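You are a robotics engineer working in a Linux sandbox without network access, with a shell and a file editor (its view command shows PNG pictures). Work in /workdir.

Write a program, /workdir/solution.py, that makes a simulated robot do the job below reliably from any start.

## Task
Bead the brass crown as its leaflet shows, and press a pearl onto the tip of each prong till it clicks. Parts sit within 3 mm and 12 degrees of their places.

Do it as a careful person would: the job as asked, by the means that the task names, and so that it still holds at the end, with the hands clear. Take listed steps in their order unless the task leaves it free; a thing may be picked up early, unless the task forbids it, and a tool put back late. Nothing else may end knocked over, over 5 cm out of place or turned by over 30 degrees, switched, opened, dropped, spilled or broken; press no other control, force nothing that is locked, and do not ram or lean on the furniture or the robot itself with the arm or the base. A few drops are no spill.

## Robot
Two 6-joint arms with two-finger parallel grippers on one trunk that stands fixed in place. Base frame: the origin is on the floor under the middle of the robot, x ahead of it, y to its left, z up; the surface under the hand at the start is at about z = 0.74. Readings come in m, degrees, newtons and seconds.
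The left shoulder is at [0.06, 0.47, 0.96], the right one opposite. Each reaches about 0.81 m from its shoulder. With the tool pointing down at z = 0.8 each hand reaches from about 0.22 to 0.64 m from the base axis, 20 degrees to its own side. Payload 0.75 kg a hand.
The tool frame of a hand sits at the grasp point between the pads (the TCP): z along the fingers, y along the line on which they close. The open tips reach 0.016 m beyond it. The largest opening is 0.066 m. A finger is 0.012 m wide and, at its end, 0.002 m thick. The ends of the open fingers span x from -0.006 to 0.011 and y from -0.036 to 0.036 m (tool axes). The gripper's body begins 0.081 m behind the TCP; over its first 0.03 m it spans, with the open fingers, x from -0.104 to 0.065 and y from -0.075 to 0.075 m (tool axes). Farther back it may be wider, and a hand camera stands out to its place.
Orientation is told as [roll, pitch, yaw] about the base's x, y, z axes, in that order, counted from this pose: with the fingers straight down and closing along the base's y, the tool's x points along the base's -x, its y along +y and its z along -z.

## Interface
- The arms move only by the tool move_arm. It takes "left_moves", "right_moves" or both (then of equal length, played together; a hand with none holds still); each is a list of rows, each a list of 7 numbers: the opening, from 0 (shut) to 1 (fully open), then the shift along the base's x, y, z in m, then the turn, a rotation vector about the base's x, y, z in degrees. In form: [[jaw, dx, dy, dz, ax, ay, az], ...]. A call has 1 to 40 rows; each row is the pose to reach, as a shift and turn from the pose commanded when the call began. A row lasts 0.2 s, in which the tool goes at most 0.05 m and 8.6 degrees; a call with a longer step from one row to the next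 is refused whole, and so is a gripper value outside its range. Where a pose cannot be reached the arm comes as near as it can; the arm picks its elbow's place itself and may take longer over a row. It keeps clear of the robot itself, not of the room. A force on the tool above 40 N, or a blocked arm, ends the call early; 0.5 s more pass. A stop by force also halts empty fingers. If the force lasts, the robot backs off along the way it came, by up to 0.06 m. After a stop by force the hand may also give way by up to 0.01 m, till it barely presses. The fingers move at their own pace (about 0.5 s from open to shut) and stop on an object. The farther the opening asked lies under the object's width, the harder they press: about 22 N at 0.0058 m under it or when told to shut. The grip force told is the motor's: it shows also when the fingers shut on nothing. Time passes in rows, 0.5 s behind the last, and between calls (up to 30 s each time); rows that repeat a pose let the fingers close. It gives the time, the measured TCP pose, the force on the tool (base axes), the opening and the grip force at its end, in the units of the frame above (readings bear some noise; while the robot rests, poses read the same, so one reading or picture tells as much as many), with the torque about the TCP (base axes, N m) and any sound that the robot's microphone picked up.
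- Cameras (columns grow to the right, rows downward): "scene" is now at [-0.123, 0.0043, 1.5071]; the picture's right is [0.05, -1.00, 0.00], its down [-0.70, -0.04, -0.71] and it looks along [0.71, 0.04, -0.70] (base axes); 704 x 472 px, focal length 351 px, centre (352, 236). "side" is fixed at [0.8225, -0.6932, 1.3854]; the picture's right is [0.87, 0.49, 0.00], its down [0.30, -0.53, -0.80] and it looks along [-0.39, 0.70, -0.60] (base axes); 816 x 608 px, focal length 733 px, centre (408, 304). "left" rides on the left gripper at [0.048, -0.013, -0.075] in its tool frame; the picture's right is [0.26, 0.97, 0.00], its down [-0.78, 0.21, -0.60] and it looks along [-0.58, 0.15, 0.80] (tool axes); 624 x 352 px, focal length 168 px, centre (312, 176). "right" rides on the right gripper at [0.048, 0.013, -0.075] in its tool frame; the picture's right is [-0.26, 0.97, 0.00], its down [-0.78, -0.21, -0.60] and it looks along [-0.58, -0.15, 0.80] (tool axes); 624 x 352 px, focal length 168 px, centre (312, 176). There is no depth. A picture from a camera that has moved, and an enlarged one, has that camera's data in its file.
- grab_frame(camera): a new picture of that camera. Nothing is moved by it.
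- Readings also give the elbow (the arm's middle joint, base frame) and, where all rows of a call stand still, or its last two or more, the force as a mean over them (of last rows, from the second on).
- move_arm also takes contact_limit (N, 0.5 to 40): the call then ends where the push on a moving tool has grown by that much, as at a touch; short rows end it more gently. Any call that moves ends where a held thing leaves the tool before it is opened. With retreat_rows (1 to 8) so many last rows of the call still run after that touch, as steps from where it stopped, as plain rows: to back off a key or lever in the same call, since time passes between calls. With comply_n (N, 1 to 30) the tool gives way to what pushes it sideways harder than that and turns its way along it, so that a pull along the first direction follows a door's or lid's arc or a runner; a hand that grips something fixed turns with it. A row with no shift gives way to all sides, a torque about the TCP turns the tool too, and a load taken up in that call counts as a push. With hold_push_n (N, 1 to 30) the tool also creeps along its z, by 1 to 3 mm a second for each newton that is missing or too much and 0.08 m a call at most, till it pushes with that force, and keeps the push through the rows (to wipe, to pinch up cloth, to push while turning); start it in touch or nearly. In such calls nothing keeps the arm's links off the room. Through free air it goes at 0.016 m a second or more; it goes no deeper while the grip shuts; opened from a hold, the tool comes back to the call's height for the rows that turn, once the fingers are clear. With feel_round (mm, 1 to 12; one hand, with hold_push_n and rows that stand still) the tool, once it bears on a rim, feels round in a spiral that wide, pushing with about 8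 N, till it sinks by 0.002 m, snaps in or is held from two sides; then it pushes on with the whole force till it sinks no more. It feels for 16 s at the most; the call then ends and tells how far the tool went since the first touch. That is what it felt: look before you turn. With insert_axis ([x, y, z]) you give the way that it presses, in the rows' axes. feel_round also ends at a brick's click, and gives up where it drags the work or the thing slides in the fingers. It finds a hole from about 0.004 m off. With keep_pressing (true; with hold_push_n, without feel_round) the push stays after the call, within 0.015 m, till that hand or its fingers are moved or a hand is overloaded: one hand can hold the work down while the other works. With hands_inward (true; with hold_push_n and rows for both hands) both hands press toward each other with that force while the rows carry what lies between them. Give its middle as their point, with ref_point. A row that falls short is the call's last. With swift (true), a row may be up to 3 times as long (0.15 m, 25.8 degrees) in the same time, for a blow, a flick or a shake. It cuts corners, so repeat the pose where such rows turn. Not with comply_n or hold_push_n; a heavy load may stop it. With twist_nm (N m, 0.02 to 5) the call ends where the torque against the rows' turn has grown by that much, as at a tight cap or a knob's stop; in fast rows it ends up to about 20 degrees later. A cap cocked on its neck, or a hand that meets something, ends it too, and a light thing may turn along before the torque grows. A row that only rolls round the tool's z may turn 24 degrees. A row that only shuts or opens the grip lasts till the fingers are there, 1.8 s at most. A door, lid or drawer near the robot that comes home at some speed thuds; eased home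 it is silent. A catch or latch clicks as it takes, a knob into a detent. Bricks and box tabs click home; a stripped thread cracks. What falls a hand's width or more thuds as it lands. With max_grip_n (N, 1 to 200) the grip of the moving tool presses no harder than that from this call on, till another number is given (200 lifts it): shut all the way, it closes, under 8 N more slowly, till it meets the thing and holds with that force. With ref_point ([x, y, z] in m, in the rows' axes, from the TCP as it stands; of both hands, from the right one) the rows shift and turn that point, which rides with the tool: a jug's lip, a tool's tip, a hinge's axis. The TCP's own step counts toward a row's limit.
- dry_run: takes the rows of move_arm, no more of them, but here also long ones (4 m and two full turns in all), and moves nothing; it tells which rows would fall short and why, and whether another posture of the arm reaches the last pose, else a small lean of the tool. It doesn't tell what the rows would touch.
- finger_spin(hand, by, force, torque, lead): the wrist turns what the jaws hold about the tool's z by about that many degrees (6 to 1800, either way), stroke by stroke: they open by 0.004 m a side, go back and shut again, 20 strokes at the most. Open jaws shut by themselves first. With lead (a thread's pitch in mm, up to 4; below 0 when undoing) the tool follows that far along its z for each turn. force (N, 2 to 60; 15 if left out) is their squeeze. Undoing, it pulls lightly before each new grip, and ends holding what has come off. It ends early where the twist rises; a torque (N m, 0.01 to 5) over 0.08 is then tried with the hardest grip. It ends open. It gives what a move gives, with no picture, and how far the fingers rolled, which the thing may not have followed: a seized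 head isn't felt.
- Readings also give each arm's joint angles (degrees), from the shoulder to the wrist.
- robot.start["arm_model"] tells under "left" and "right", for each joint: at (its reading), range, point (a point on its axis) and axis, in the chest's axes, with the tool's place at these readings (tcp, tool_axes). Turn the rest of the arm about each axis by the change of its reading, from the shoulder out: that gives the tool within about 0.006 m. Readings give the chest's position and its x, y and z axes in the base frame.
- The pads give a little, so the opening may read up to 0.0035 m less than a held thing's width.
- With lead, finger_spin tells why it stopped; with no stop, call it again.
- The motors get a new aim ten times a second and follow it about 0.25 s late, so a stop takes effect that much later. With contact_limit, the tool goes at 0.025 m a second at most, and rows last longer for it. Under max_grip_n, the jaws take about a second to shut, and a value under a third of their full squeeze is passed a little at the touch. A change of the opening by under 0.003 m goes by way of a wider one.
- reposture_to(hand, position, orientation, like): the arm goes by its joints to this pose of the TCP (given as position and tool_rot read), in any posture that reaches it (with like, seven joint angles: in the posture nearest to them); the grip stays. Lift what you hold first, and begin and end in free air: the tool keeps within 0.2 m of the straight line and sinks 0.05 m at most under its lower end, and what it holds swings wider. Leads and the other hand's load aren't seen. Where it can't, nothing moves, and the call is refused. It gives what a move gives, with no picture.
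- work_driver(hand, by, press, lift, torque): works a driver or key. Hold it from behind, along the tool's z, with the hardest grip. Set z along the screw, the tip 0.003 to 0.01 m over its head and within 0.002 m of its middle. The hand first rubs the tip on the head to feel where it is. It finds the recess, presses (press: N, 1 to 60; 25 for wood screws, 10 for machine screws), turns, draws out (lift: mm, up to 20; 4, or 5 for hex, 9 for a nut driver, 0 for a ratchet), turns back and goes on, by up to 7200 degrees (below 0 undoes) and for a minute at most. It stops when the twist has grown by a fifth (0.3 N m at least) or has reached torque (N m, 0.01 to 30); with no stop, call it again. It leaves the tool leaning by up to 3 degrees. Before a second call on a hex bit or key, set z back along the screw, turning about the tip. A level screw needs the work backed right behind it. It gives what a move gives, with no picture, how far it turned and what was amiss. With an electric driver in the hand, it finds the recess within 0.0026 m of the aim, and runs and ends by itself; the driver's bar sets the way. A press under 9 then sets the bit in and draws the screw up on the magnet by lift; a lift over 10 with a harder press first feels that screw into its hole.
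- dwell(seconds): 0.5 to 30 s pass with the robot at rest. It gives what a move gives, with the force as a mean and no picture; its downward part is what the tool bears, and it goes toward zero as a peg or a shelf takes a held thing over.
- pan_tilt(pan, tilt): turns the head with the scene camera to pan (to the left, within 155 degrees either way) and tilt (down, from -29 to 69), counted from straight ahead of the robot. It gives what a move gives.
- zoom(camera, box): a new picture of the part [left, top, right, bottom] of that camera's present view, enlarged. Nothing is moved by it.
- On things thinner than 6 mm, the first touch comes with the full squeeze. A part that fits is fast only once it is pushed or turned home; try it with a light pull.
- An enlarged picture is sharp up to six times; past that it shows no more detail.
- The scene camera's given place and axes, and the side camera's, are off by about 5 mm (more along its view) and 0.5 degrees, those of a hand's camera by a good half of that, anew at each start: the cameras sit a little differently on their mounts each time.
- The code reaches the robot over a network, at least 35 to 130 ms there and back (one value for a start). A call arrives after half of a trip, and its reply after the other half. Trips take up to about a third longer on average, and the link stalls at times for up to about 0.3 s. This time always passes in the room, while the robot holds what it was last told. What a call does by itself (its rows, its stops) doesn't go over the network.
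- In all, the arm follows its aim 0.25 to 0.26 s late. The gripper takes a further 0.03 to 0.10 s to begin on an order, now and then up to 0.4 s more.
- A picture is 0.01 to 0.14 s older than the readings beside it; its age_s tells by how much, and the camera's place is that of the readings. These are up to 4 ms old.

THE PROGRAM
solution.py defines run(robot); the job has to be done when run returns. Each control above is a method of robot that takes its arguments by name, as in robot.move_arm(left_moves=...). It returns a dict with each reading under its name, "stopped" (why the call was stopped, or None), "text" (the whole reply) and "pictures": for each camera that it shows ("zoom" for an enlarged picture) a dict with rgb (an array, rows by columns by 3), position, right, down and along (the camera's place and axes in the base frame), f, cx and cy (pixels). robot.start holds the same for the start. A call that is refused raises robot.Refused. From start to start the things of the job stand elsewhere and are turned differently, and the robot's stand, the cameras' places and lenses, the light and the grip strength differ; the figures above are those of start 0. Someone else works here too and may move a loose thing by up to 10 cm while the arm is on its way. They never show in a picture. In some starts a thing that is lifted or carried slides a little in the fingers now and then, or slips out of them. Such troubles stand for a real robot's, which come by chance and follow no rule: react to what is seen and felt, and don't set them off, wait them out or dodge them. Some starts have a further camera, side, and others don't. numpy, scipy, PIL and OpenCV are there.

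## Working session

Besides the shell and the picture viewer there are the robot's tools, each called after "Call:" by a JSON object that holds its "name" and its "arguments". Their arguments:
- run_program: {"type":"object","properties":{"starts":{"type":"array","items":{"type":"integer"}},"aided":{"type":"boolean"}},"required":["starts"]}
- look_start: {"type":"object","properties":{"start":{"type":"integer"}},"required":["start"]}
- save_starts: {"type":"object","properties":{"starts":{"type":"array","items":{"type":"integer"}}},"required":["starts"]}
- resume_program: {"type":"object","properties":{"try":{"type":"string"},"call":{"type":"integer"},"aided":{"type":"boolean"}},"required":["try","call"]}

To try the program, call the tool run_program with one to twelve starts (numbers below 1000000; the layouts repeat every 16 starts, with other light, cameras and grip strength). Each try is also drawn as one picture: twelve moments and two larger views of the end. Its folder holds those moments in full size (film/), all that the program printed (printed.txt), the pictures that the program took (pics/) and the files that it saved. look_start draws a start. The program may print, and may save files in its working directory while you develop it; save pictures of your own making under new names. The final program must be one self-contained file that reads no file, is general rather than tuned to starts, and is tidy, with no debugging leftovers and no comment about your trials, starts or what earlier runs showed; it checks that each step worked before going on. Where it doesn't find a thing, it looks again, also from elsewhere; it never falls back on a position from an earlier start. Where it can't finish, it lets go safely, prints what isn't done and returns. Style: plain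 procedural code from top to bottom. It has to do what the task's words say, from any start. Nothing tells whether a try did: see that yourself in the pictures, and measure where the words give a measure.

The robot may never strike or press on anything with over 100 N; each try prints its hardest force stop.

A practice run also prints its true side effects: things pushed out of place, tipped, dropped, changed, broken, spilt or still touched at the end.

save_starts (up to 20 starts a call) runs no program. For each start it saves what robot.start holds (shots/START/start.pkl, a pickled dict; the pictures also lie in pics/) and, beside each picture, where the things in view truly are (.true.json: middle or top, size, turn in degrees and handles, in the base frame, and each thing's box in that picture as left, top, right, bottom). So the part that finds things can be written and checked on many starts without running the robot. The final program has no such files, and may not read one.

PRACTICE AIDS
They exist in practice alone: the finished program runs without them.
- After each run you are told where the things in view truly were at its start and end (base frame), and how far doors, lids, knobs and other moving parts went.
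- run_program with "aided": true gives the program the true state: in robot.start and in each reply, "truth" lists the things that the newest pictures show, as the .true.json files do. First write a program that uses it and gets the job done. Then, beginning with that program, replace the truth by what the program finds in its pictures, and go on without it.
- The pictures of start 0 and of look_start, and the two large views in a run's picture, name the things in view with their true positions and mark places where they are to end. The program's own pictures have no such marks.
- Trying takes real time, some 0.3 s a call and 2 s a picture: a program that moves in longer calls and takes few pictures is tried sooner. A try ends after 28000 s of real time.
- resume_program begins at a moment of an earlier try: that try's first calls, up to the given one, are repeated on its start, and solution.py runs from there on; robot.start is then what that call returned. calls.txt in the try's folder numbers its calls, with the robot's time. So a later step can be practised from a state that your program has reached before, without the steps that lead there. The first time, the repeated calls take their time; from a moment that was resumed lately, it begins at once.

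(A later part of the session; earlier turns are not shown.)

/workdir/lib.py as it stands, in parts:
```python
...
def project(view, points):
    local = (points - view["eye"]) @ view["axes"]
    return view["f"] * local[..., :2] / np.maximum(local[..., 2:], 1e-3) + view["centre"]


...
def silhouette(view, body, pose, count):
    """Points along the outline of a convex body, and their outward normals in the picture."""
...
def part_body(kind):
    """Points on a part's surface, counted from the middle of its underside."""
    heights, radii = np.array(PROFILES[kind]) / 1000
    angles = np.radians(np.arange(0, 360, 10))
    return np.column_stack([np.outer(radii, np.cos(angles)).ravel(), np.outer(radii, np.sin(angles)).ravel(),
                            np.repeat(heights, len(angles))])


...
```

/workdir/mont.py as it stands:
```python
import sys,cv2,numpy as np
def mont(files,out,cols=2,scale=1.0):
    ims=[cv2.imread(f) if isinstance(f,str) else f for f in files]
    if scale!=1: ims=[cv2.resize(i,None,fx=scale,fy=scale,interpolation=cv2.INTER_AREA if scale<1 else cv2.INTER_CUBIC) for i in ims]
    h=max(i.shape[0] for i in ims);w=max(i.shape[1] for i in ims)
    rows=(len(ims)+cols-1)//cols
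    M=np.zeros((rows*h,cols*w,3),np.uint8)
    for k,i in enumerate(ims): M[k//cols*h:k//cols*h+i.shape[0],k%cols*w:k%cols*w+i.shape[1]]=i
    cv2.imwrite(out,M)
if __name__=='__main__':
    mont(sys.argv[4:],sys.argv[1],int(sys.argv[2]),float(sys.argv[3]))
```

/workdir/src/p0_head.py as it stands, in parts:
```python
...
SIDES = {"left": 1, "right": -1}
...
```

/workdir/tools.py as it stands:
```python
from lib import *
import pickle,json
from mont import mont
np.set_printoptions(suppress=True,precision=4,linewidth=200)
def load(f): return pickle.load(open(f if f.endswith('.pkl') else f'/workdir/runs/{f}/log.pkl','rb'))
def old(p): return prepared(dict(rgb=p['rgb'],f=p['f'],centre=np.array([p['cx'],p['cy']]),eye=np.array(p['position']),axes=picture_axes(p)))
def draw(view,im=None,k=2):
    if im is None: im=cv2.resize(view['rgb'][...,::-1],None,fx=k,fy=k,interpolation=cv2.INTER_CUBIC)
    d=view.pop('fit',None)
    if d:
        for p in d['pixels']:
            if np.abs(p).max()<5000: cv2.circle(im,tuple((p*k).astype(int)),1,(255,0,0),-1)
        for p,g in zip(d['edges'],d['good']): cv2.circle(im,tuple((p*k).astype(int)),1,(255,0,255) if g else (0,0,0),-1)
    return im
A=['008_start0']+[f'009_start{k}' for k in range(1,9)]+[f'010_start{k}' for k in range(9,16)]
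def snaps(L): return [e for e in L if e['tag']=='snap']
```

```bash
cd /workdir && cut -c1-130 runs/014_start0/say.txt
```

```text
   2 fingers left 100 119 [-2.8 4.2 2.2]
   5 fingers right 88 120 [0.6 -0.3 -2.8]
  13 survey pe86 pe86 pe83 pe82 pe81 pe81 pe78 re70 bl66 bl66 or66 gr65 re65 re64 pu62 ye59 gr58 gr48 pe42
  18 PLAN left green [598.3 345.9 740.0] 3 tilt 38 room 0.0275 0.0043
  20 see green [5.8 2.5 -33.8]
  22 see green [-0.1 0.1 -23.2]
  24 see green [-0.1 -0.3 -1.6]
  25 before grip [0.1 0.0 0.3]
  26 gap 0.0150
  29 over [-2.2 -2.2 8.4] held [-0.6 0.1 1.6]
  38 over [-1.6 -1.0 4.2] held [-0.2 -0.2 0.6]
  39 aligned [0.3 0.4 1.9]
  41 lowered [1.1 0.3 -6.3] held [-0.9 -0.3 1.6]
  44 PLAN left green [657.1 329.9 740.0] 1 tilt 38 room 0.0205 0.0084
  46 see green [-0.0 0.3 -31.8]
  48 see green [0.1 -0.5 -2.9]
  50 before grip [-0.4 -0.5 -0.0]
  51 gap 0.0145
  54 over [-1.5 -3.6 10.2] held [0.2 -0.3 1.5]
  58 over [0.0 0.1 2.7] held [0.2 -0.5 1.7]
  58 aligned [0.0 0.1 2.7]
  60 lowered [-1.7 -0.3 -5.3] held [1.0 -0.5 -0.4]
  63 PLAN left blue [412.1 224.8 740.0] 0 tilt 38 room 0.0265 0.0063
  65 see blue [-4.8 -2.9 -34.5]
  67 see blue [-0.7 -0.2 -22.6]
  69 see blue [-1.1 0.9 -1.5]
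  72 before grip [-0.5 0.5 0.5]
  73 gap 0.0153
  76 over [0.7 -2.5 10.9] held [-0.4 0.2 1.4]
  81 over [0.6 0.1 3.3] held [-0.6 0.0 1.6]
  86 aligned [-0.3 -0.2 3.7]
  88 lowered [0.0 -0.4 -4.9] held [-0.4 -0.3 1.0]
  91 PLAN left red [386.3 146.9 740.0] 2 tilt 38 room 0.0275 0.0075
  93 see red [-0.8 -3.1 -32.0]
  95 see red [-0.4 -0.1 -21.8]
  97 see red [-1.2 0.9 -1.6]
  99 before grip [0.6 0.1 -0.5]
 100 gap 0.0177
 103 over [1.0 -1.1 10.1] held [-0.6 -0.4 2.2]
 108 over [0.2 0.2 3.3] held [-0.5 -0.6 1.9]
 108 aligned [0.2 0.2 3.3]
 110 lowered [-1.3 -0.2 -6.1] held [-0.4 -0.5 1.4]
 113 PLAN right red [434.6 -120.8 740.0] 4 tilt 38 room 0.0047 0.0083
 116 see red [1.1 -0.9 -32.7]
 118 see red [-0.4 0.3 0.3]
 118 before grip [-0.4 0.3 0.3]
 119 gap 0.0180
 122 over [-2.5 0.2 10.2] held [0.2 0.2 1.3]
 126 over [0.3 -0.2 2.9] held [0.2 0.1 1.3]
 126 aligned [0.3 -0.2 2.9]
 128 lowered [0.6 -0.2 -0.4] held [0.1 0.0 1.3]
 131 over [-1.4 0.3 2.9] held [0.2 0.1 1.2]
 131 aligned [-1.4 0.3 2.9]
 133 lowered [-2.2 0.6 -6.3] held [0.4 0.2 0.7]
 136 PLAN right blue [456.1 70.4 740.0] 6 tilt 38 room 0.0142 0.0063
 138 see blue [4.1 0.4 -32.7]
 140 see blue [1.4 -0.3 -21.6]
 142 see blue [-0.3 0.7 -0.4]
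 145 before grip [-0.4 -0.1 -0.7]
 146 gap 0.0147
 149 over [-1.5 1.9 11.2] held [0.2 -0.2 2.2]
 152 over [0.6 -0.4 2.3] held [0.2 -0.3 2.1]
 156 aligned [0.4 -0.1 2.6]
 158 lowered [-0.2 0.2 -7.2] held [0.2 -0.1 2.0]
 161 PLAN left green [463.1 231.2 740.0] [380.0 140.0 740.0] tilt 28 room 0.0186 0.0443
 164 see green [3.1 1.5 -32.5]
 166 see green [-0.8 -0.1 -23.4]
 168 see green [0.9 -0.7 -0.8]
 172 before grip [-0.3 -0.3 -0.0]
 173 gap 0.0147
 176 lowered -0.0069
 177 lowered -0.0055
 178 lowered -0.0002
 180 PLAN right green [380.0 140.0 740.0] 5 tilt 38 room 0.0275 0.0081
 183 see green [-4.0 -7.6 -34.1]
 185 see green [-0.4 0.3 -23.1]
 187 see green [-0.2 -1.3 -2.2]
 188 before grip [0.0 -0.1 0.5]
 189 gap 0.0144
 192 over [-0.5 0.0 13.2] held [-0.8 -0.1 0.2]
 195 over [-1.2 0.5 2.6] held [-0.3 0.2 -0.9]
 198 aligned [0.2 0.4 3.8]
 200 lowered [-0.9 0.5 -6.9] held [-0.3 0.1 -1.0]
 205 PLAN left red [577.3 159.3 746.0] 3 tilt 38 room 0.0035 0.0078
 207 see red [2.2 3.1 -31.3]
 209 see red [-1.8 0.2 -23.4]
 211 see red [0.0 -1.5 -0.5]
 212 before grip [-0.2 -0.4 -0.8]
 213 gap 0.0182
 217 stopped: stopped in row 1 (left hand): the held thing left the tool; the commanded pose is now the measured one time: 395.0
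left_position: [0.4924, -0.0423, 0.861]
left_tool_rot: [-1.0, -36.3, -47.9]
left_force: [4.5, -6.3, 0.8]
left_torque: [0.33, 0.14, -0.02]
left_finger_gap: 0.0
left_grip_force: 17.5
left_joint angles: [49.9, 49.1, 0.0, 58.3, -0.2, 36.4, 1.7]
left_elbow: [0.2297, 0.2628, 1.1109]
right_posi
 218 SETBACK 1 1.7245
 220 NOT SEEN 1 green 0.0000
 220 NOT SEEN 2 red 0.0000
 223 survey pe86 pe86 pe82 pe81 pe81 pe81 pe80 pu62 re59 ye58 or52 pe41
 223 PLAN left red [472.8 28.6 740.0] 3 tilt 34 room 0.0050 0.0092
 225 SETBACK 2 1.9116
 227 NOT SEEN 1 green 0.0000
 227 NOT SEEN 2 red 0.0000
 230 survey pe86 pe86 pe82 pe82 pe81 pe81 pe79 pu61 re61 ye58 or53 pe43
 230 PLAN right red [472.7 24.2 740.0] 3 tilt 38 room 0.0058 0.0092
 232 SETBACK 3 1.9233
 234 NOT SEEN 1 green 0.0000
 234 NOT SEEN 2 red 0.0000
 237 survey pe86 pe86 pe83 pe82 pe81 pe81 pe79 pu64 ye58 re52 or51 pe43
 237 PLAN left red [470.5 27.1 740.0] 3 tilt 38 room 0.0065 0.0088
 239 SETBACK 4 2.2621
 244 survey pe86 pe86 pe82 pe82 pe81 pe81 pe79 re71 pu67 ye58 or53 pe44
 244 PLAN right red [434.0 20.4 740.0] 3 tilt 38 room 0.0228 0.0096
 246 see red [-8.0 8.1 -15.6]
 248 see red [-2.3 -0.3 -21.0]
 250 see red [0.7 -0.5 -1.9]
 253 before grip [-0.6 0.3 -0.4]
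 254 gap 0.0183
 259 stopped: stopped in row 2 (right hand): the held thing left the tool; the commanded pose is now the measured one time: 522.5
left_position: [0.2985, 0.4749, 0.9653]
left_tool_rot: [0.0, -3.1, 1.8]
left_force: [3.3, 0.9, 2.5]
left_torque: [0.03, 0.31, 0.02]
left_finger_gap: 0.035
left_grip_force: 0.1
left_joint angles: [-1.1, -21.9, 0.0, 130.6, 0.0, 68.2, 0.6]
left_elbow: [0.0022, 0.4677, 1.2621]
right_position
 260 SETBACK 5 1.5814
 265 survey pe86 pe86 pe83 pe81 pe81 pe81 pe80 pu70 re65 ye60 or51 pe42
 265 PLAN left red [504.9 115.4 740.0] 3 tilt 38 room 0.0081 0.0088
 267 see red [-10.2 -11.8 -17.0]
 269 see red [0.6 -0.1 -20.9]
 271 see red [-2.0 0.3 1.0]
 275 before grip [0.6 -0.2 1.9]
 276 gap 0.0182
 282 lowered 0.0009
 284 SETBACK 6 1.0382
 290 survey pe86 pe86 pe82 pe81 pe81 pe78 gr61 pu61 ye59 re58 bl57 or52 re49 pe43
 290 PLAN right red [454.4 -90.4 740.0] 3 tilt 38 room 0.0084 0.0096
 292 SETBACK 7 1.1385
 294 NOT SEEN 0 blue 0.0000
 294 NOT SEEN 1 green 0.0000
 294 NOT SEEN 2 red 0.0000
 294 NOT SEEN 3 green 0.0000
 294 NOT SEEN 4 red 0.0000
 294 NOT SEEN 5 green 0.0000
 294 NOT SEEN 6 blue 0.0000
 297 survey pe86 pe86 pe81 pe81 pe81 pe80 pe70 re66 pu65 bl62 gr60 ye59 bl59 gr58 re53 or53 pe43
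 297 PLAN right red [413.8 -65.8 740.0] 3 tilt 38 room 0.0211 0.0088
 299 see red [-2.4 6.1 -20.5]
 301 see red [-0.6 0.0 -22.2]
 303 see red [0.9 0.6 -1.8]
 307 before grip [0.2 -0.2 0.4]
 308 gap 0.0181
 314 lowered -0.0073
 315 lowered -0.0076
 316 lowered -0.0046
 317 lowered -0.0017
 319 SETBACK 8 1.2367
 324 survey pe86 pe86 pe83 pe81 pe81 pe81 pe79 re72 pu60 ye59 or53 pe42
 324 PLAN right red [425.3 -58.9 740.0] 3 tilt 38 room 0.0187 0.0092
 326 see red [-0.8 1.3 -30.2]
 328 see red [-1.3 0.0 -0.8]
 329 before grip [-0.2 -0.1 0.0]
 330 gap 0.0175
 336 lowered -0.0055
 337 lowered -0.0039
 338 lowered -0.0006
 340 SETBACK 9 1.2645
```

```bash
cd /workdir && cat > t16.py <<'E'
# truth trace of one kind over a call range
from tools import *
import sys
L=load(sys.argv[1]);a,b=int(sys.argv[2]),int(sys.argv[3]);kinds=sys.argv[4].split(',') if len(sys.argv)>4 else [];n=0
last={}
for e in L:
    if e['tag']=='call': n=e['n']
    if not a<=n<=b: continue
    if e['tag']=='call':
        r=e['r'];h=[k[:-6] for k in e['kw'] if k.endswith('_moves')] or [e['kw'].get('camera') or e['kw'].get('hand')];h=h[0]
        s='%d %s %s t%.1f'%(n,e['name'][:4],h,r.get('time',0))
        if h in SIDES and h+'_position' in r: s+=' rows%d p%s F%s g%.1f'%(len(e['kw'].get(h+'_moves',[])),np.round(np.array(r[h+'_position'])*1000,1),r[h+'_force'],1000*r[h+'_finger_gap'])
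        print(s,r.get('stopped') or '',r.get('heard') or '')
        for i,t in enumerate(r.get('truth') or []):
            if t['name'].split()[0] in kinds:
                k=(t['name'],tuple(t['centre']),t['tilt'])
                if k not in last: print('       ',t['name'].split()[0],t['centre'],'tilt',t['tilt'])
                last[k]=1
    if e['tag']=='say': print('   >>',e['text'][5:110])
    if e['tag']=='travel': print('   travel',e['height'])
    if e['tag']=='crownfit': print('   crown',None if e['pose'] is None else e['pose'][1],round(e['share'],2),e['seen'])
    if e['tag']=='locate': print('   locate share %.2f like %.2f'%(e['share'],e['likeness']),e['foot'],((e['foot']-e['guess'])*1000).round(1))
E
python3 t16.py 014_start0 211 262 red | cut -c1-170
```

```text
211 zoom left t0.0  
        red [0.502, -0.014, 0.791] tilt 0
        red [0.501, -0.083, 0.791] tilt 0
        red [0.579, 0.165, 0.756] tilt 0
   locate share 0.51 like 0.99 [0.5832 0.1608 0.7479] [-0.  -0.2  0.2]
   >> see red [0.0 -1.5 -0.5]
212 move left t385.1 rows3 p[576.3 168.7 765.3] F[-1.7, 2.1, 1.2] g34.4  
   >> before grip [-0.2 -0.4 -0.8]
213 move left t386.5 rows4 p[575.9 167.8 765.6] F[-4.3, 4.2, 0.5] g18.2  
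        red [0.578, 0.164, 0.756] tilt 0
   >> gap 0.0182
214 move left t388.3 rows6 p[573.8 168.2 776. ] F[12.1, -7.2, -11.2] g18.2  
        red [0.576, 0.165, 0.765] tilt 4
   travel 0.8500000000000001
215 move left t393.9 rows23 p[492.7 -42.1 861.3] F[1.7, -1.3, 3.9] g15.4  
        red [0.502, -0.022, 0.791] tilt 0
        red [0.506, -0.091, 0.791] tilt 0
        red [0.49, -0.042, 0.843] tilt 41
216 zoom left t0.0  
        red [0.48, -0.031, 0.834] tilt 34
   locate share 0.10 like 0.25 [ 0.5093 -0.0611  0.8296] [ 15.   -8.5 -14.1]
217 move left t395.0 rows8 p[492.4 -42.3 861. ] F[4.5, -6.3, 0.8] g0.0 stopped in row 1 (left hand): the held thing left the tool; the commanded pose is now the measured 
        red [0.44, 0.032, 0.791] tilt 28
   >> stopped: stopped in row 1 (left hand): the held thing left the tool; the commanded pose is now the measur
218 repo left t395.8 rows0 p[492.3 -42.3 860.9] F[-3.1, 3.0, -2.5] g0.0  
        red [0.44, 0.032, 0.791] tilt 29
   >> SETBACK 1 1.7245
   travel 0.8500000000000001
219 move left t403.1 rows32 p[301.3 476.7 965.7] F[8.9, -0.7, -1.0] g0.0  
220 zoom scene t0.0  
   crown [ 0.5669 -0.0566  0.7856] 0.55 380
   >> NOT SEEN 1 green 0.0000
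   >> NOT SEEN 2 red 0.0000
221 zoom scene t0.0  
222 zoom scene t0.0  
223 zoom scene t0.0  
   >> survey pe86 pe86 pe82 pe81 pe81 pe81 pe80 pu62 re59 ye58 or52 pe41
   >> PLAN left red [472.8 28.6 740.0] 3 tilt 34 room 0.0050 0.0092
   travel 0.78
224 move left t422.2 rows29 p[488.5  47.  806.2] F[-7.7, 13.0, 19.7] g34.6  
        red [0.505, -0.029, 0.791] tilt 0
        red [0.511, -0.098, 0.791] tilt 0
        red [0.447, 0.029, 0.802] tilt 19
225 zoom left t0.0  
   locate share 0.04 like 0.00 [0.4493 0.0246 0.7377] [-25.   -4.4  -2.8]
   >> SETBACK 2 1.9116
   travel 0.78
226 move left t428.2 rows25 p[301.6 475.4 965.2] F[9.4, 0.1, -1.1] g35.0  
        red [0.441, 0.028, 0.79] tilt 28
227 zoom scene t0.0  
   crown [ 0.5716 -0.0627  0.7847] 0.56 364
   >> NOT SEEN 1 green 0.0000
   >> NOT SEEN 2 red 0.0000
228 zoom scene t0.0  
229 zoom scene t0.0  
230 zoom scene t0.0  
   >> survey pe86 pe86 pe82 pe82 pe81 pe81 pe79 pu61 re61 ye58 or53 pe43
   >> PLAN right red [472.7 24.2 740.0] 3 tilt 38 room 0.0058 0.0092
   travel 0.8200000000000001
231 move right t451.3 rows33 p[473.7  38.3 814.3] F[-4.5, -5.3, 15.8] g34.7  
        red [0.504, -0.031, 0.791] tilt 0
        red [0.512, -0.099, 0.791] tilt 0
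        red [0.445, 0.039, 0.802] tilt 21
232 zoom right t0.0  
   locate share 0.02 like 0.30 [0.4899 0.0577 0.748 ] [15.5 32.1  7.7]
   >> SETBACK 3 1.9233
   travel 0.81
233 move right t458.6 rows31 p[ 312.  -462.4  965.6] F[9.4, 1.5, 0.6] g34.7  
        red [0.439, 0.031, 0.79] tilt 28
234 zoom scene t0.0  
   crown [ 0.5705 -0.0625  0.786 ] 0.54 354
   >> NOT SEEN 1 green 0.0000
   >> NOT SEEN 2 red 0.0000
235 zoom scene t0.0  
236 zoom scene t0.0  
237 zoom scene t0.0  
   >> survey pe86 pe86 pe83 pe82 pe81 pe81 pe79 pu64 ye58 re52 or51 pe43
   >> PLAN left red [470.5 27.1 740.0] 3 tilt 38 room 0.0065 0.0088
   travel 0.78
238 move left t479.0 rows31 p[465.9  36.2 789.2] F[-6.1, 8.2, 4.7] g35.0  
        red [0.424, 0.026, 0.764] tilt 7
239 zoom left t0.0  
        red [0.424, 0.026, 0.764] tilt 8
   locate share 0.14 like 0.89 [0.4598 0.0074 0.7303] [-12.2 -20.  -10.2]
   >> SETBACK 4 2.2621
   travel 0.78
240 move left t486.1 rows31 p[301.1 474.8 965.1] F[9.6, -1.0, -0.5] g35.0  
241 zoom scene t0.0  
   crown [ 0.5742 -0.063   0.7821] 0.89 352
242 zoom scene t0.0  
243 zoom scene t0.0  
244 zoom scene t0.0  
   >> survey pe86 pe86 pe82 pe82 pe81 pe81 pe79 re71 pu67 ye58 or53 pe44
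   >> PLAN right red [434.0 20.4 740.0] 3 tilt 38 room 0.0228 0.0096
   travel 0.81
245 move right t501.5 rows31 p[430.5  25.1 793.3] F[1.8, 1.6, 3.3] g34.7  
246 zoom right t0.0  
   locate share 0.46 like 0.99 [0.4247 0.0207 0.7553] [-11.2  -1.   15.1]
   >> see red [-8.0 8.1 -15.6]
247 move right t503.3 rows4 p[420.   26.  799.6] F[10.0, 13.1, -5.7] g34.7  
248 zoom right t0.0  
   locate share 0.40 like 0.99 [0.4242 0.021  0.7564] [-0.5  0.2  1.1]
   >> see red [-2.3 -0.3 -21.0]
249 move right t505.4 rows6 p[419.4  25.  778.9] F[1.4, 1.9, 3.9] g34.7  
250 zoom right t0.0  
   locate share 0.44 like 0.99 [0.4257 0.0223 0.7548] [ 1.5  1.3 -1.6]
   >> see red [0.7 -0.5 -1.9]
251 move right t506.9 rows3 p[420.5  27.  776.9] F[-4.4, -6.0, 6.7] g34.7  
        red [0.425, 0.026, 0.764] tilt 6
252 move right t508.1 rows3 p[420.2  26.7 777.3] F[3.9, 5.3, -5.5] g34.7  
        red [0.425, 0.026, 0.764] tilt 8
253 move right t509.4 rows3 p[420.3  25.9 777.3] F[-3.3, -7.3, 1.7] g34.7  
   >> before grip [-0.6 0.3 -0.4]
254 move right t510.8 rows4 p[419.2  27.6 778. ] F[-2.3, -4.9, 0.3] g18.3  
        red [0.424, 0.028, 0.764] tilt 6
   >> gap 0.0183
255 move right t512.6 rows6 p[417.2  25.4 785.5] F[6.2, 6.2, -8.4] g18.0  
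        red [0.421, 0.025, 0.771] tilt 4
   travel 0.8500000000000001
256 move right t516.9 rows17 p[493.2 -65.9 866.6] F[1.5, 1.0, 3.8] g18.1  
        red [0.498, -0.064, 0.852] tilt 4
257 zoom right t0.0  
        red [0.498, -0.064, 0.852] tilt 3
   locate share 0.62 like 0.99 [ 0.4977 -0.0699  0.8432] [0.8 0.8 0.1]
   crown None 0.45 497
258 move right t521.5 rows8 p[492.5 -65.3 876.5] F[3.0, 2.0, -9.4] g18.0  
        red [0.5, -0.062, 0.857] tilt 6
   travel 0.81
259 move right t522.5 rows12 p[492.7 -64.6 878.9] F[-2.0, -2.5, -1.0] g0.0 stopped in row 2 (right hand): the held thing left the tool; the commanded pose is now the meas
        red [0.493, 0.12, 0.766] tilt 10
   >> stopped: stopped in row 2 (right hand): the held thing left the tool; the commanded pose is now the measu
260 repo right t523.4 rows0 p[492.5 -64.9 878.7] F[0.2, 0.4, -0.5] g0.0  
        red [0.494, 0.119, 0.765] tilt 11
   >> SETBACK 5 1.5814
   travel 0.78
261 move right t528.7 rows23 p[ 310.8 -462.6  966.6] F[9.3, 0.8, 0.7] g0.0  
262 zoom scene t0.0  
   crown [ 0.5734 -0.0629  0.7829] 0.85 345
```

View /workdir/runs/014_start0/film.png

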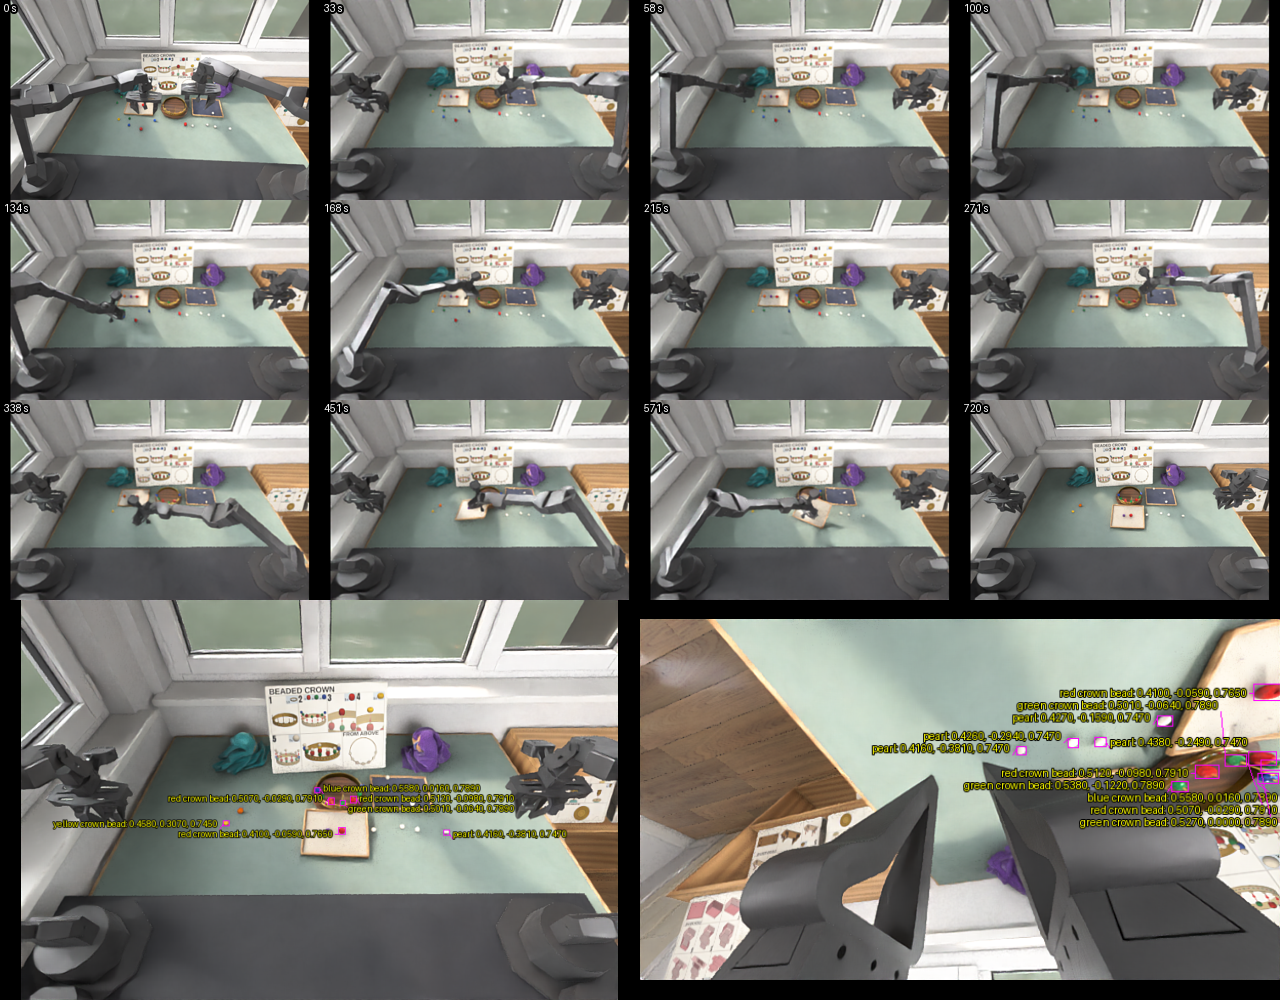

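```bash
cd /workdir && cat mont.py && cat > t17.py <<'E'
# montage of the snaps with given call numbers
from tools import *
import sys
L=load(sys.argv[1]);want=[int(a) for a in sys.argv[2:]];ims=[]
for e in snaps(L):
    if e['n'] in want:
        im=np.ascontiguousarray(e['view']['rgb'][...,::-1]);im=cv2.resize(im,(640,int(640*im.shape[0]/im.shape[1])),interpolation=cv2.INTER_AREA)
        im=np.pad(im,((0,max(0,430-im.shape[0])),(0,0),(0,0)))[:430] if any(x['name']=='scene' for x in snaps(L) if x['n'] in want) else im
        cv2.putText(im,str(e['n']),(5,20),0,.7,(0,0,255),2);ims.append(im)
ims+=[0*ims[0]]*(len(ims)%2)
cv2.imwrite('/workdir/pics/m.png',np.vstack([np.hstack(ims[k:k+2]) for k in range(0,len(ims),2)]))
E
python3 t17.py 014_start0 207 211 216 220 227 241
```

```text
import sys,cv2,numpy as np
def mont(files,out,cols=2,scale=1.0):
    ims=[cv2.imread(f) if isinstance(f,str) else f for f in files]
    if scale!=1: ims=[cv2.resize(i,None,fx=scale,fy=scale,interpolation=cv2.INTER_AREA if scale<1 else cv2.INTER_CUBIC) for i in ims]
    h=max(i.shape[0] for i in ims);w=max(i.shape[1] for i in ims)
    rows=(len(ims)+cols-1)//cols
    M=np.zeros((rows*h,cols*w,3),np.uint8)
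    for k,i in enumerate(ims): M[k//cols*h:k//cols*h+i.shape[0],k%cols*w:k%cols*w+i.shape[1]]=i
    cv2.imwrite(out,M)
if __name__=='__main__':
    mont(sys.argv[4:],sys.argv[1],int(sys.argv[2]),float(sys.argv[3]))
```

View /workdir/pics/m.png

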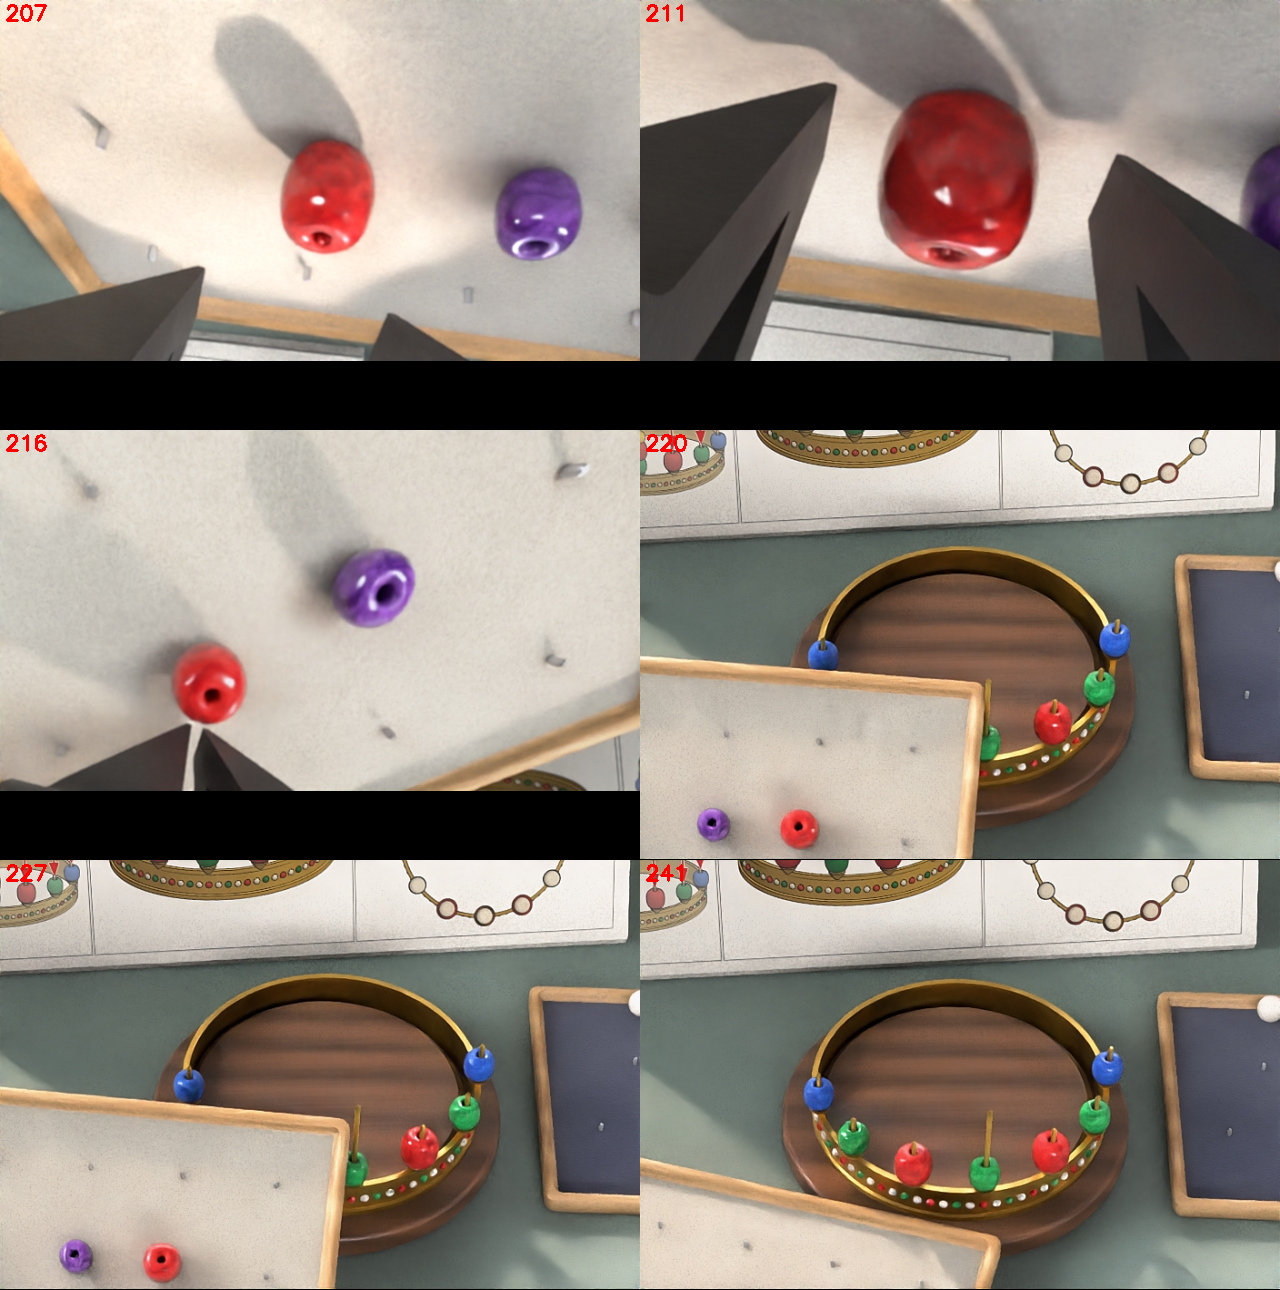

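```bash
cd /workdir && cut -c1-100 runs/014_start12/say.txt | grep -v "see \|before grip\|gap " | head -150
```

```text
   2 fingers left 102 123 [3.9 -3.2 1.7]
   5 fingers right 108 118 [-2.4 0.7 1.0]
  13 survey pe84 pe81 pe77 pe76 pe75 pe71 pe71 re67 bl64 gr64 or63 re63 re62 pu60 gr60 ye56 bl55 gr5
  18 PLAN left blue [580.6 368.5 740.0] 0 tilt 38 room 0.0275 0.0057
  32 over [-2.0 1.2 9.6] held [0.8 0.3 -0.3]
  35 over [0.6 0.3 4.4] held [0.7 0.0 0.0]
  37 aligned [-0.2 0.4 4.2]
  39 lowered [-0.1 -0.0 -7.9] held [0.5 -0.2 0.3]
  42 PLAN left green [693.3 267.7 740.0] 3 tilt 38 room 0.0041 0.0049
  56 over [2.8 1.0 8.4] held [-0.6 -0.1 3.4]
  60 over [-2.1 0.1 3.9] held [0.0 0.1 1.0]
  67 aligned [0.4 0.3 2.9]
  69 lowered [3.4 0.3 -9.1] held [-1.4 -0.0 4.9]
  73 over [-0.8 0.4 3.3] held [-1.5 0.0 4.8]
  73 aligned [-0.8 0.4 3.3]
  75 lowered [-1.7 1.7 -3.0] held [-1.6 0.2 5.2]
  78 PLAN left green [427.1 91.2 740.0] 1 tilt 38 room 0.0275 0.0084
  92 over [-4.4 8.4 8.0] held [0.7 0.0 0.3]
  97 over [0.5 0.2 3.6] held [1.0 0.5 -0.1]
 100 aligned [0.0 0.3 3.7]
 102 lowered [-0.7 0.3 -7.1] held [0.8 0.6 0.3]
 105 PLAN left red [433.6 18.1 740.0] 2 tilt 38 room 0.0182 0.0078
 117 over [-5.8 7.6 10.9] held [0.0 -0.2 0.6]
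 124 over [1.0 -0.1 3.1] held [0.0 0.2 0.7]
 125 aligned [0.2 0.1 2.7]
 127 lowered [-1.4 0.6 -6.6] held [0.2 0.2 0.3]
 130 PLAN left red [415.8 -88.4 740.0] 4 tilt 42 room 0.0163 0.0047
 143 over [-9.3 -3.4 11.7] held [-0.6 0.1 1.4]
 148 over [-0.0 0.3 2.9] held [0.0 0.3 0.6]
 148 aligned [-0.0 0.3 2.9]
 150 lowered [1.5 1.2 -0.1] held [-0.1 0.6 1.1]
 153 over [-0.4 -0.3 2.6] held [-0.2 0.6 1.2]
 155 aligned [-0.7 0.3 3.7]
 157 lowered [-1.2 0.4 -3.8] held [-0.1 0.4 1.0]
 160 PLAN left blue [631.7 346.2 740.0] [450.0 105.0 740.0] tilt 28 room 0.0347 0.0322
 172 lowered -0.0059
 173 lowered -0.0056
 174 lowered -0.0003
 176 PLAN right blue [450.0 105.0 740.0] 6 tilt 38 room 0.0246 0.0066
 187 over [-7.8 11.2 11.0] held [-0.5 -0.3 1.0]
 189 over [-3.3 -0.3 2.4] held [0.9 0.2 -1.4]
 193 over [-1.7 0.6 3.8] held [2.3 0.3 -3.6]
 200 aligned [0.3 -0.0 2.6]
 202 lowered [12.0 1.8 -11.0] held [0.4 3.1 5.4]
 205 over [15.0 -5.7 -2.8] held [-8.0 -2.2 19.6]
 209 over [-17.3 1.5 10.5] held [-1.4 -1.1 3.8]
 218 over [-5.5 0.9 2.7] held [0.6 -0.4 -0.3]
 222 over [-2.7 0.7 4.4] held [1.3 -0.4 -2.5]
 228 aligned [-1.1 0.0 2.3]
 230 lowered [2.5 0.6 -0.1] held [0.4 0.1 0.1]
 240 over [3.4 -0.7 2.3] held [-0.5 -1.6 1.3]
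 246 over [1.9 -1.2 2.0] held [-1.1 -1.8 2.7]
 250 aligned [0.7 -0.5 2.0]
 252 lowered [0.9 -0.9 -4.4] held [-0.8 -1.9 1.4]
 255 PLAN left green [489.1 227.6 740.0] [450.0 105.0 740.0] tilt 28 room 0.0029 0.0322
 267 lowered -0.0058
 268 lowered -0.0061
 269 lowered -0.0002
 271 PLAN right green [450.0 105.0 740.0] 5 tilt 38 room 0.0246 0.0083
 284 over [-5.3 9.2 11.7] held [-0.0 -0.2 1.2]
 293 over [3.7 1.0 1.1] held [-1.3 -0.6 4.9]
 297 over [-4.2 -0.2 5.1] held [0.5 -0.1 0.2]
 301 over [1.0 0.6 2.0] held [0.2 -0.1 1.3]
 305 aligned [-0.3 -0.5 2.6]
 307 lowered [0.1 0.2 -5.4] held [-0.1 0.2 1.4]
 312 NOT SEEN 3 green 0.0000
 312 PLAN left red [525.2 272.5 746.0] 3 tilt 34 room -0.0011 0.0094
 325 over [-3.7 -0.0 9.9] held [-0.3 -0.2 0.2]
 332 over [-0.4 0.0 4.3] held [0.0 -0.1 -0.5]
 335 aligned [-0.5 -0.2 2.9]
 337 lowered [2.4 0.0 1.2] held [-0.2 -0.3 0.2]
 347 over [-0.5 -0.1 2.6] held [0.1 -0.2 2.2]
 347 aligned [-0.5 -0.1 2.6]
 349 lowered [-1.4 0.0 -6.7] held [-0.1 -0.3 2.5]
 354 NOT SEEN 3 green 0.0000
 354 PLAN left yellow [368.9 281.2 740.0] 3 tilt 38 room 0.0275 0.0245
 366 over [-1.4 -0.2 10.9] held [0.1 0.1 1.6]
 368 over [-1.4 0.0 4.4] held [0.7 0.1 0.3]
 370 aligned [-0.3 -0.3 4.0]
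 372 lowered [-0.2 0.3 -7.2] held [0.6 0.0 0.7]
 377 NOT SEEN 3 green 0.0000
 377 NOT SEEN 3 red 0.0000
 377 NOT SEEN 3 yellow 0.1683
 377 PLAN right pearl [578.9 -459.6 740.0] 3 tilt 38 room 0.0275 0.0282
 388 over [-3.1 0.2 11.3] held [1.1 0.0 -1.3]
 395 over [0.1 -0.1 4.1] held [1.2 0.2 -1.1]
 395 aligned [0.1 -0.1 4.1]
 397 lowered [0.5 0.1 -6.0] held [0.3 0.2 0.4]
 398 pressed snap [-7.9, -8.0, 7.3]
 400 PLAN right pearl [692.4 -290.7 740.0] 4 tilt 38 room 0.0095 0.0104
 410 over [-0.4 -0.8 11.0] held [-0.9 -0.0 2.4]
 412 over [-1.1 0.5 4.3] held [-0.5 -0.1 1.2]
 415 aligned [0.0 -0.5 2.5]
 417 lowered [-1.7 -0.0 -5.5] held [0.5 0.2 -0.3]
 418 pressed snap [-3.8, -2.2, 7.1]
 420 PLAN right pearl [441.1 -265.6 740.0] 5 tilt 38 room 0.0151 0.0073
 429 over [0.3 -0.1 10.6] held [-0.1 -0.2 1.9]
 431 over [-1.0 -0.2 2.7] held [0.2 -0.1 0.9]
 436 aligned [-0.3 0.1 3.0]
 438 lowered [0.0 -0.4 -5.3] held [0.5 -0.1 0.6]
 439 pressed snap [-3.9, -2.2, 3.4]
 441 PLAN right pearl [434.4 -223.8 740.0] 1 tilt 38 room 0.0275 0.0042
 453 lowered -0.0077
 454 lowered -0.0047
 455 lowered 0.0000
 457 SETBACK 1 -0.8593
 459 NOT SEEN 3 green 0.0000
 459 NOT SEEN 3 red 0.0000
 459 NOT SEEN 3 yellow 0.2373
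 462 survey pe84 pe80 pe73 pe71 pu68 or62 gr50
 462 PLAN right pearl [516.5 -326.7 746.0] 1 tilt 38 room 0.0039 0.0045
 476 lowered -0.0058
 477 lowered -0.0053
 478 lowered -0.0000
 480 SETBACK 2 1.2746
 482 NOT SEEN 3 green 0.0000
 482 NOT SEEN 3 red 0.0000
 482 NOT SEEN 3 yellow 0.1775
 485 survey pe81 pe74 pe72 pe71 pu66 or63 gr46 ye37
 485 PLAN left pearl [455.7 105.8 740.0] 0 tilt 38 room 0.0248 0.0112
 494 over [-4.0 0.0 8.7] held [0.9 -0.1 -1.8]
 497 over [-1.7 0.1 2.9] held [1.3 -0.2 -2.6]
 500 aligned [-0.1 0.3 2.1]
 502 lowered [-1.1 0.3 -5.7] held [1.7 -0.4 -3.2]
 503 pressed snap [-6.5, 5.1, 6.4]
 505 PLAN left pearl [455.7 36.8 740.0] 1 tilt 38 room 0.0275 0.0123
 516 over [-2.4 1.1 8.3] held [-0.1 0.0 0.6]
 521 over [-0.1 -0.0 3.2] held [-0.2 0.0 0.9]
 521 aligned [-0.1 -0.0 3.2]
 523 lowered [-0.2 0.3 -5.9] held [-0.2 0.0 1.0]
 524 pressed snap [-7.0, 8.8, 5.7]
 526 PLAN left pearl [410.9 -23.1 740.0] 2 tilt 38 room 0.0275 0.0078
 536 over [-1.2 2.1 10.7] held [1.1 -0.0 0.7]
 538 over [0.1 -0.8 2.9] held [1.2 0.0 0.6]
 541 aligned [-0.3 -0.3 2.8]
 543 lowered [0.1 0.1 -6.3] held [0.9 -0.0 1.2]
 544 pressed snap [-7.1, 8.1, 5.4]
 546 PLAN right pearl [623.3 -364.9 746.0] 6 tilt 34 room 0.0037 0.0041
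 558 over [-0.9 1.4 12.1] held [-1.0 -0.0 2.2]
 560 over [0.9 0.2 1.6] held [-1.5 -0.1 3.0]
 565 aligned [0.2 -0.5 2.9]
 567 lowered [0.8 -0.3 -4.9] held [-1.3 -0.2 2.3]
 568 pressed snap [3.2, 2.0, 5.3]
 572 NOT SEEN 3 green 0.0000
 572 NOT SEEN 3 red 0.0000
 572 NOT SEEN 3 yellow 0.2212
```

```bash
cd /workdir && cat > t18.py <<'E'
# crops around the located part, with the fitted outline
from tools import *
import sys
L=load(sys.argv[1]);want=[int(a) for a in sys.argv[2:]];ims=[]
for e in L:
    if e['tag']=='snap': s=e
    if e['tag']=='locate' and s['n'] in want:
        v=s['view'];pts,_=silhouette(v,part_body(e['kind']),(np.eye(3),e['foot']),40);px=project(v,pts+e['foot'])
        c=px.mean(0);r=np.ptp(px,axis=0).max()*.85;k=160/r
        M=np.array([[k,0,160-k*(c[0]-.5)],[0,k,160-k*(c[1]-.5)]]);im=cv2.warpAffine(np.ascontiguousarray(v['rgb'][...,::-1]),M,(320,320),flags=cv2.INTER_CUBIC)
        im=(255*(im/255.)**.7).astype(np.uint8)
        for p in px: cv2.circle(im,tuple(np.rint((p-c)*k+160).astype(int)),1,(255,0,255),-1)
        cv2.putText(im,'%d z%.1f s%.2f'%(s['n'],v['f']/s['arm']['optics']['f'],e['share']),(5,20),0,.6,(0,0,255),2);ims.append(im)
mont(ims,'/workdir/pics/m.png',4)
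E
python3 t18.py 014_start12 56 60 69 75 187 189 193 202 284 293 297 301 && python3 t17.py 014_start12 56 187 202 453 && cp pics/m.png pics/m2.png && python3 t18.py 014_start12 56 60 69 75 187 189 193 202 284 293 297 301
```

```text
(no output)
```

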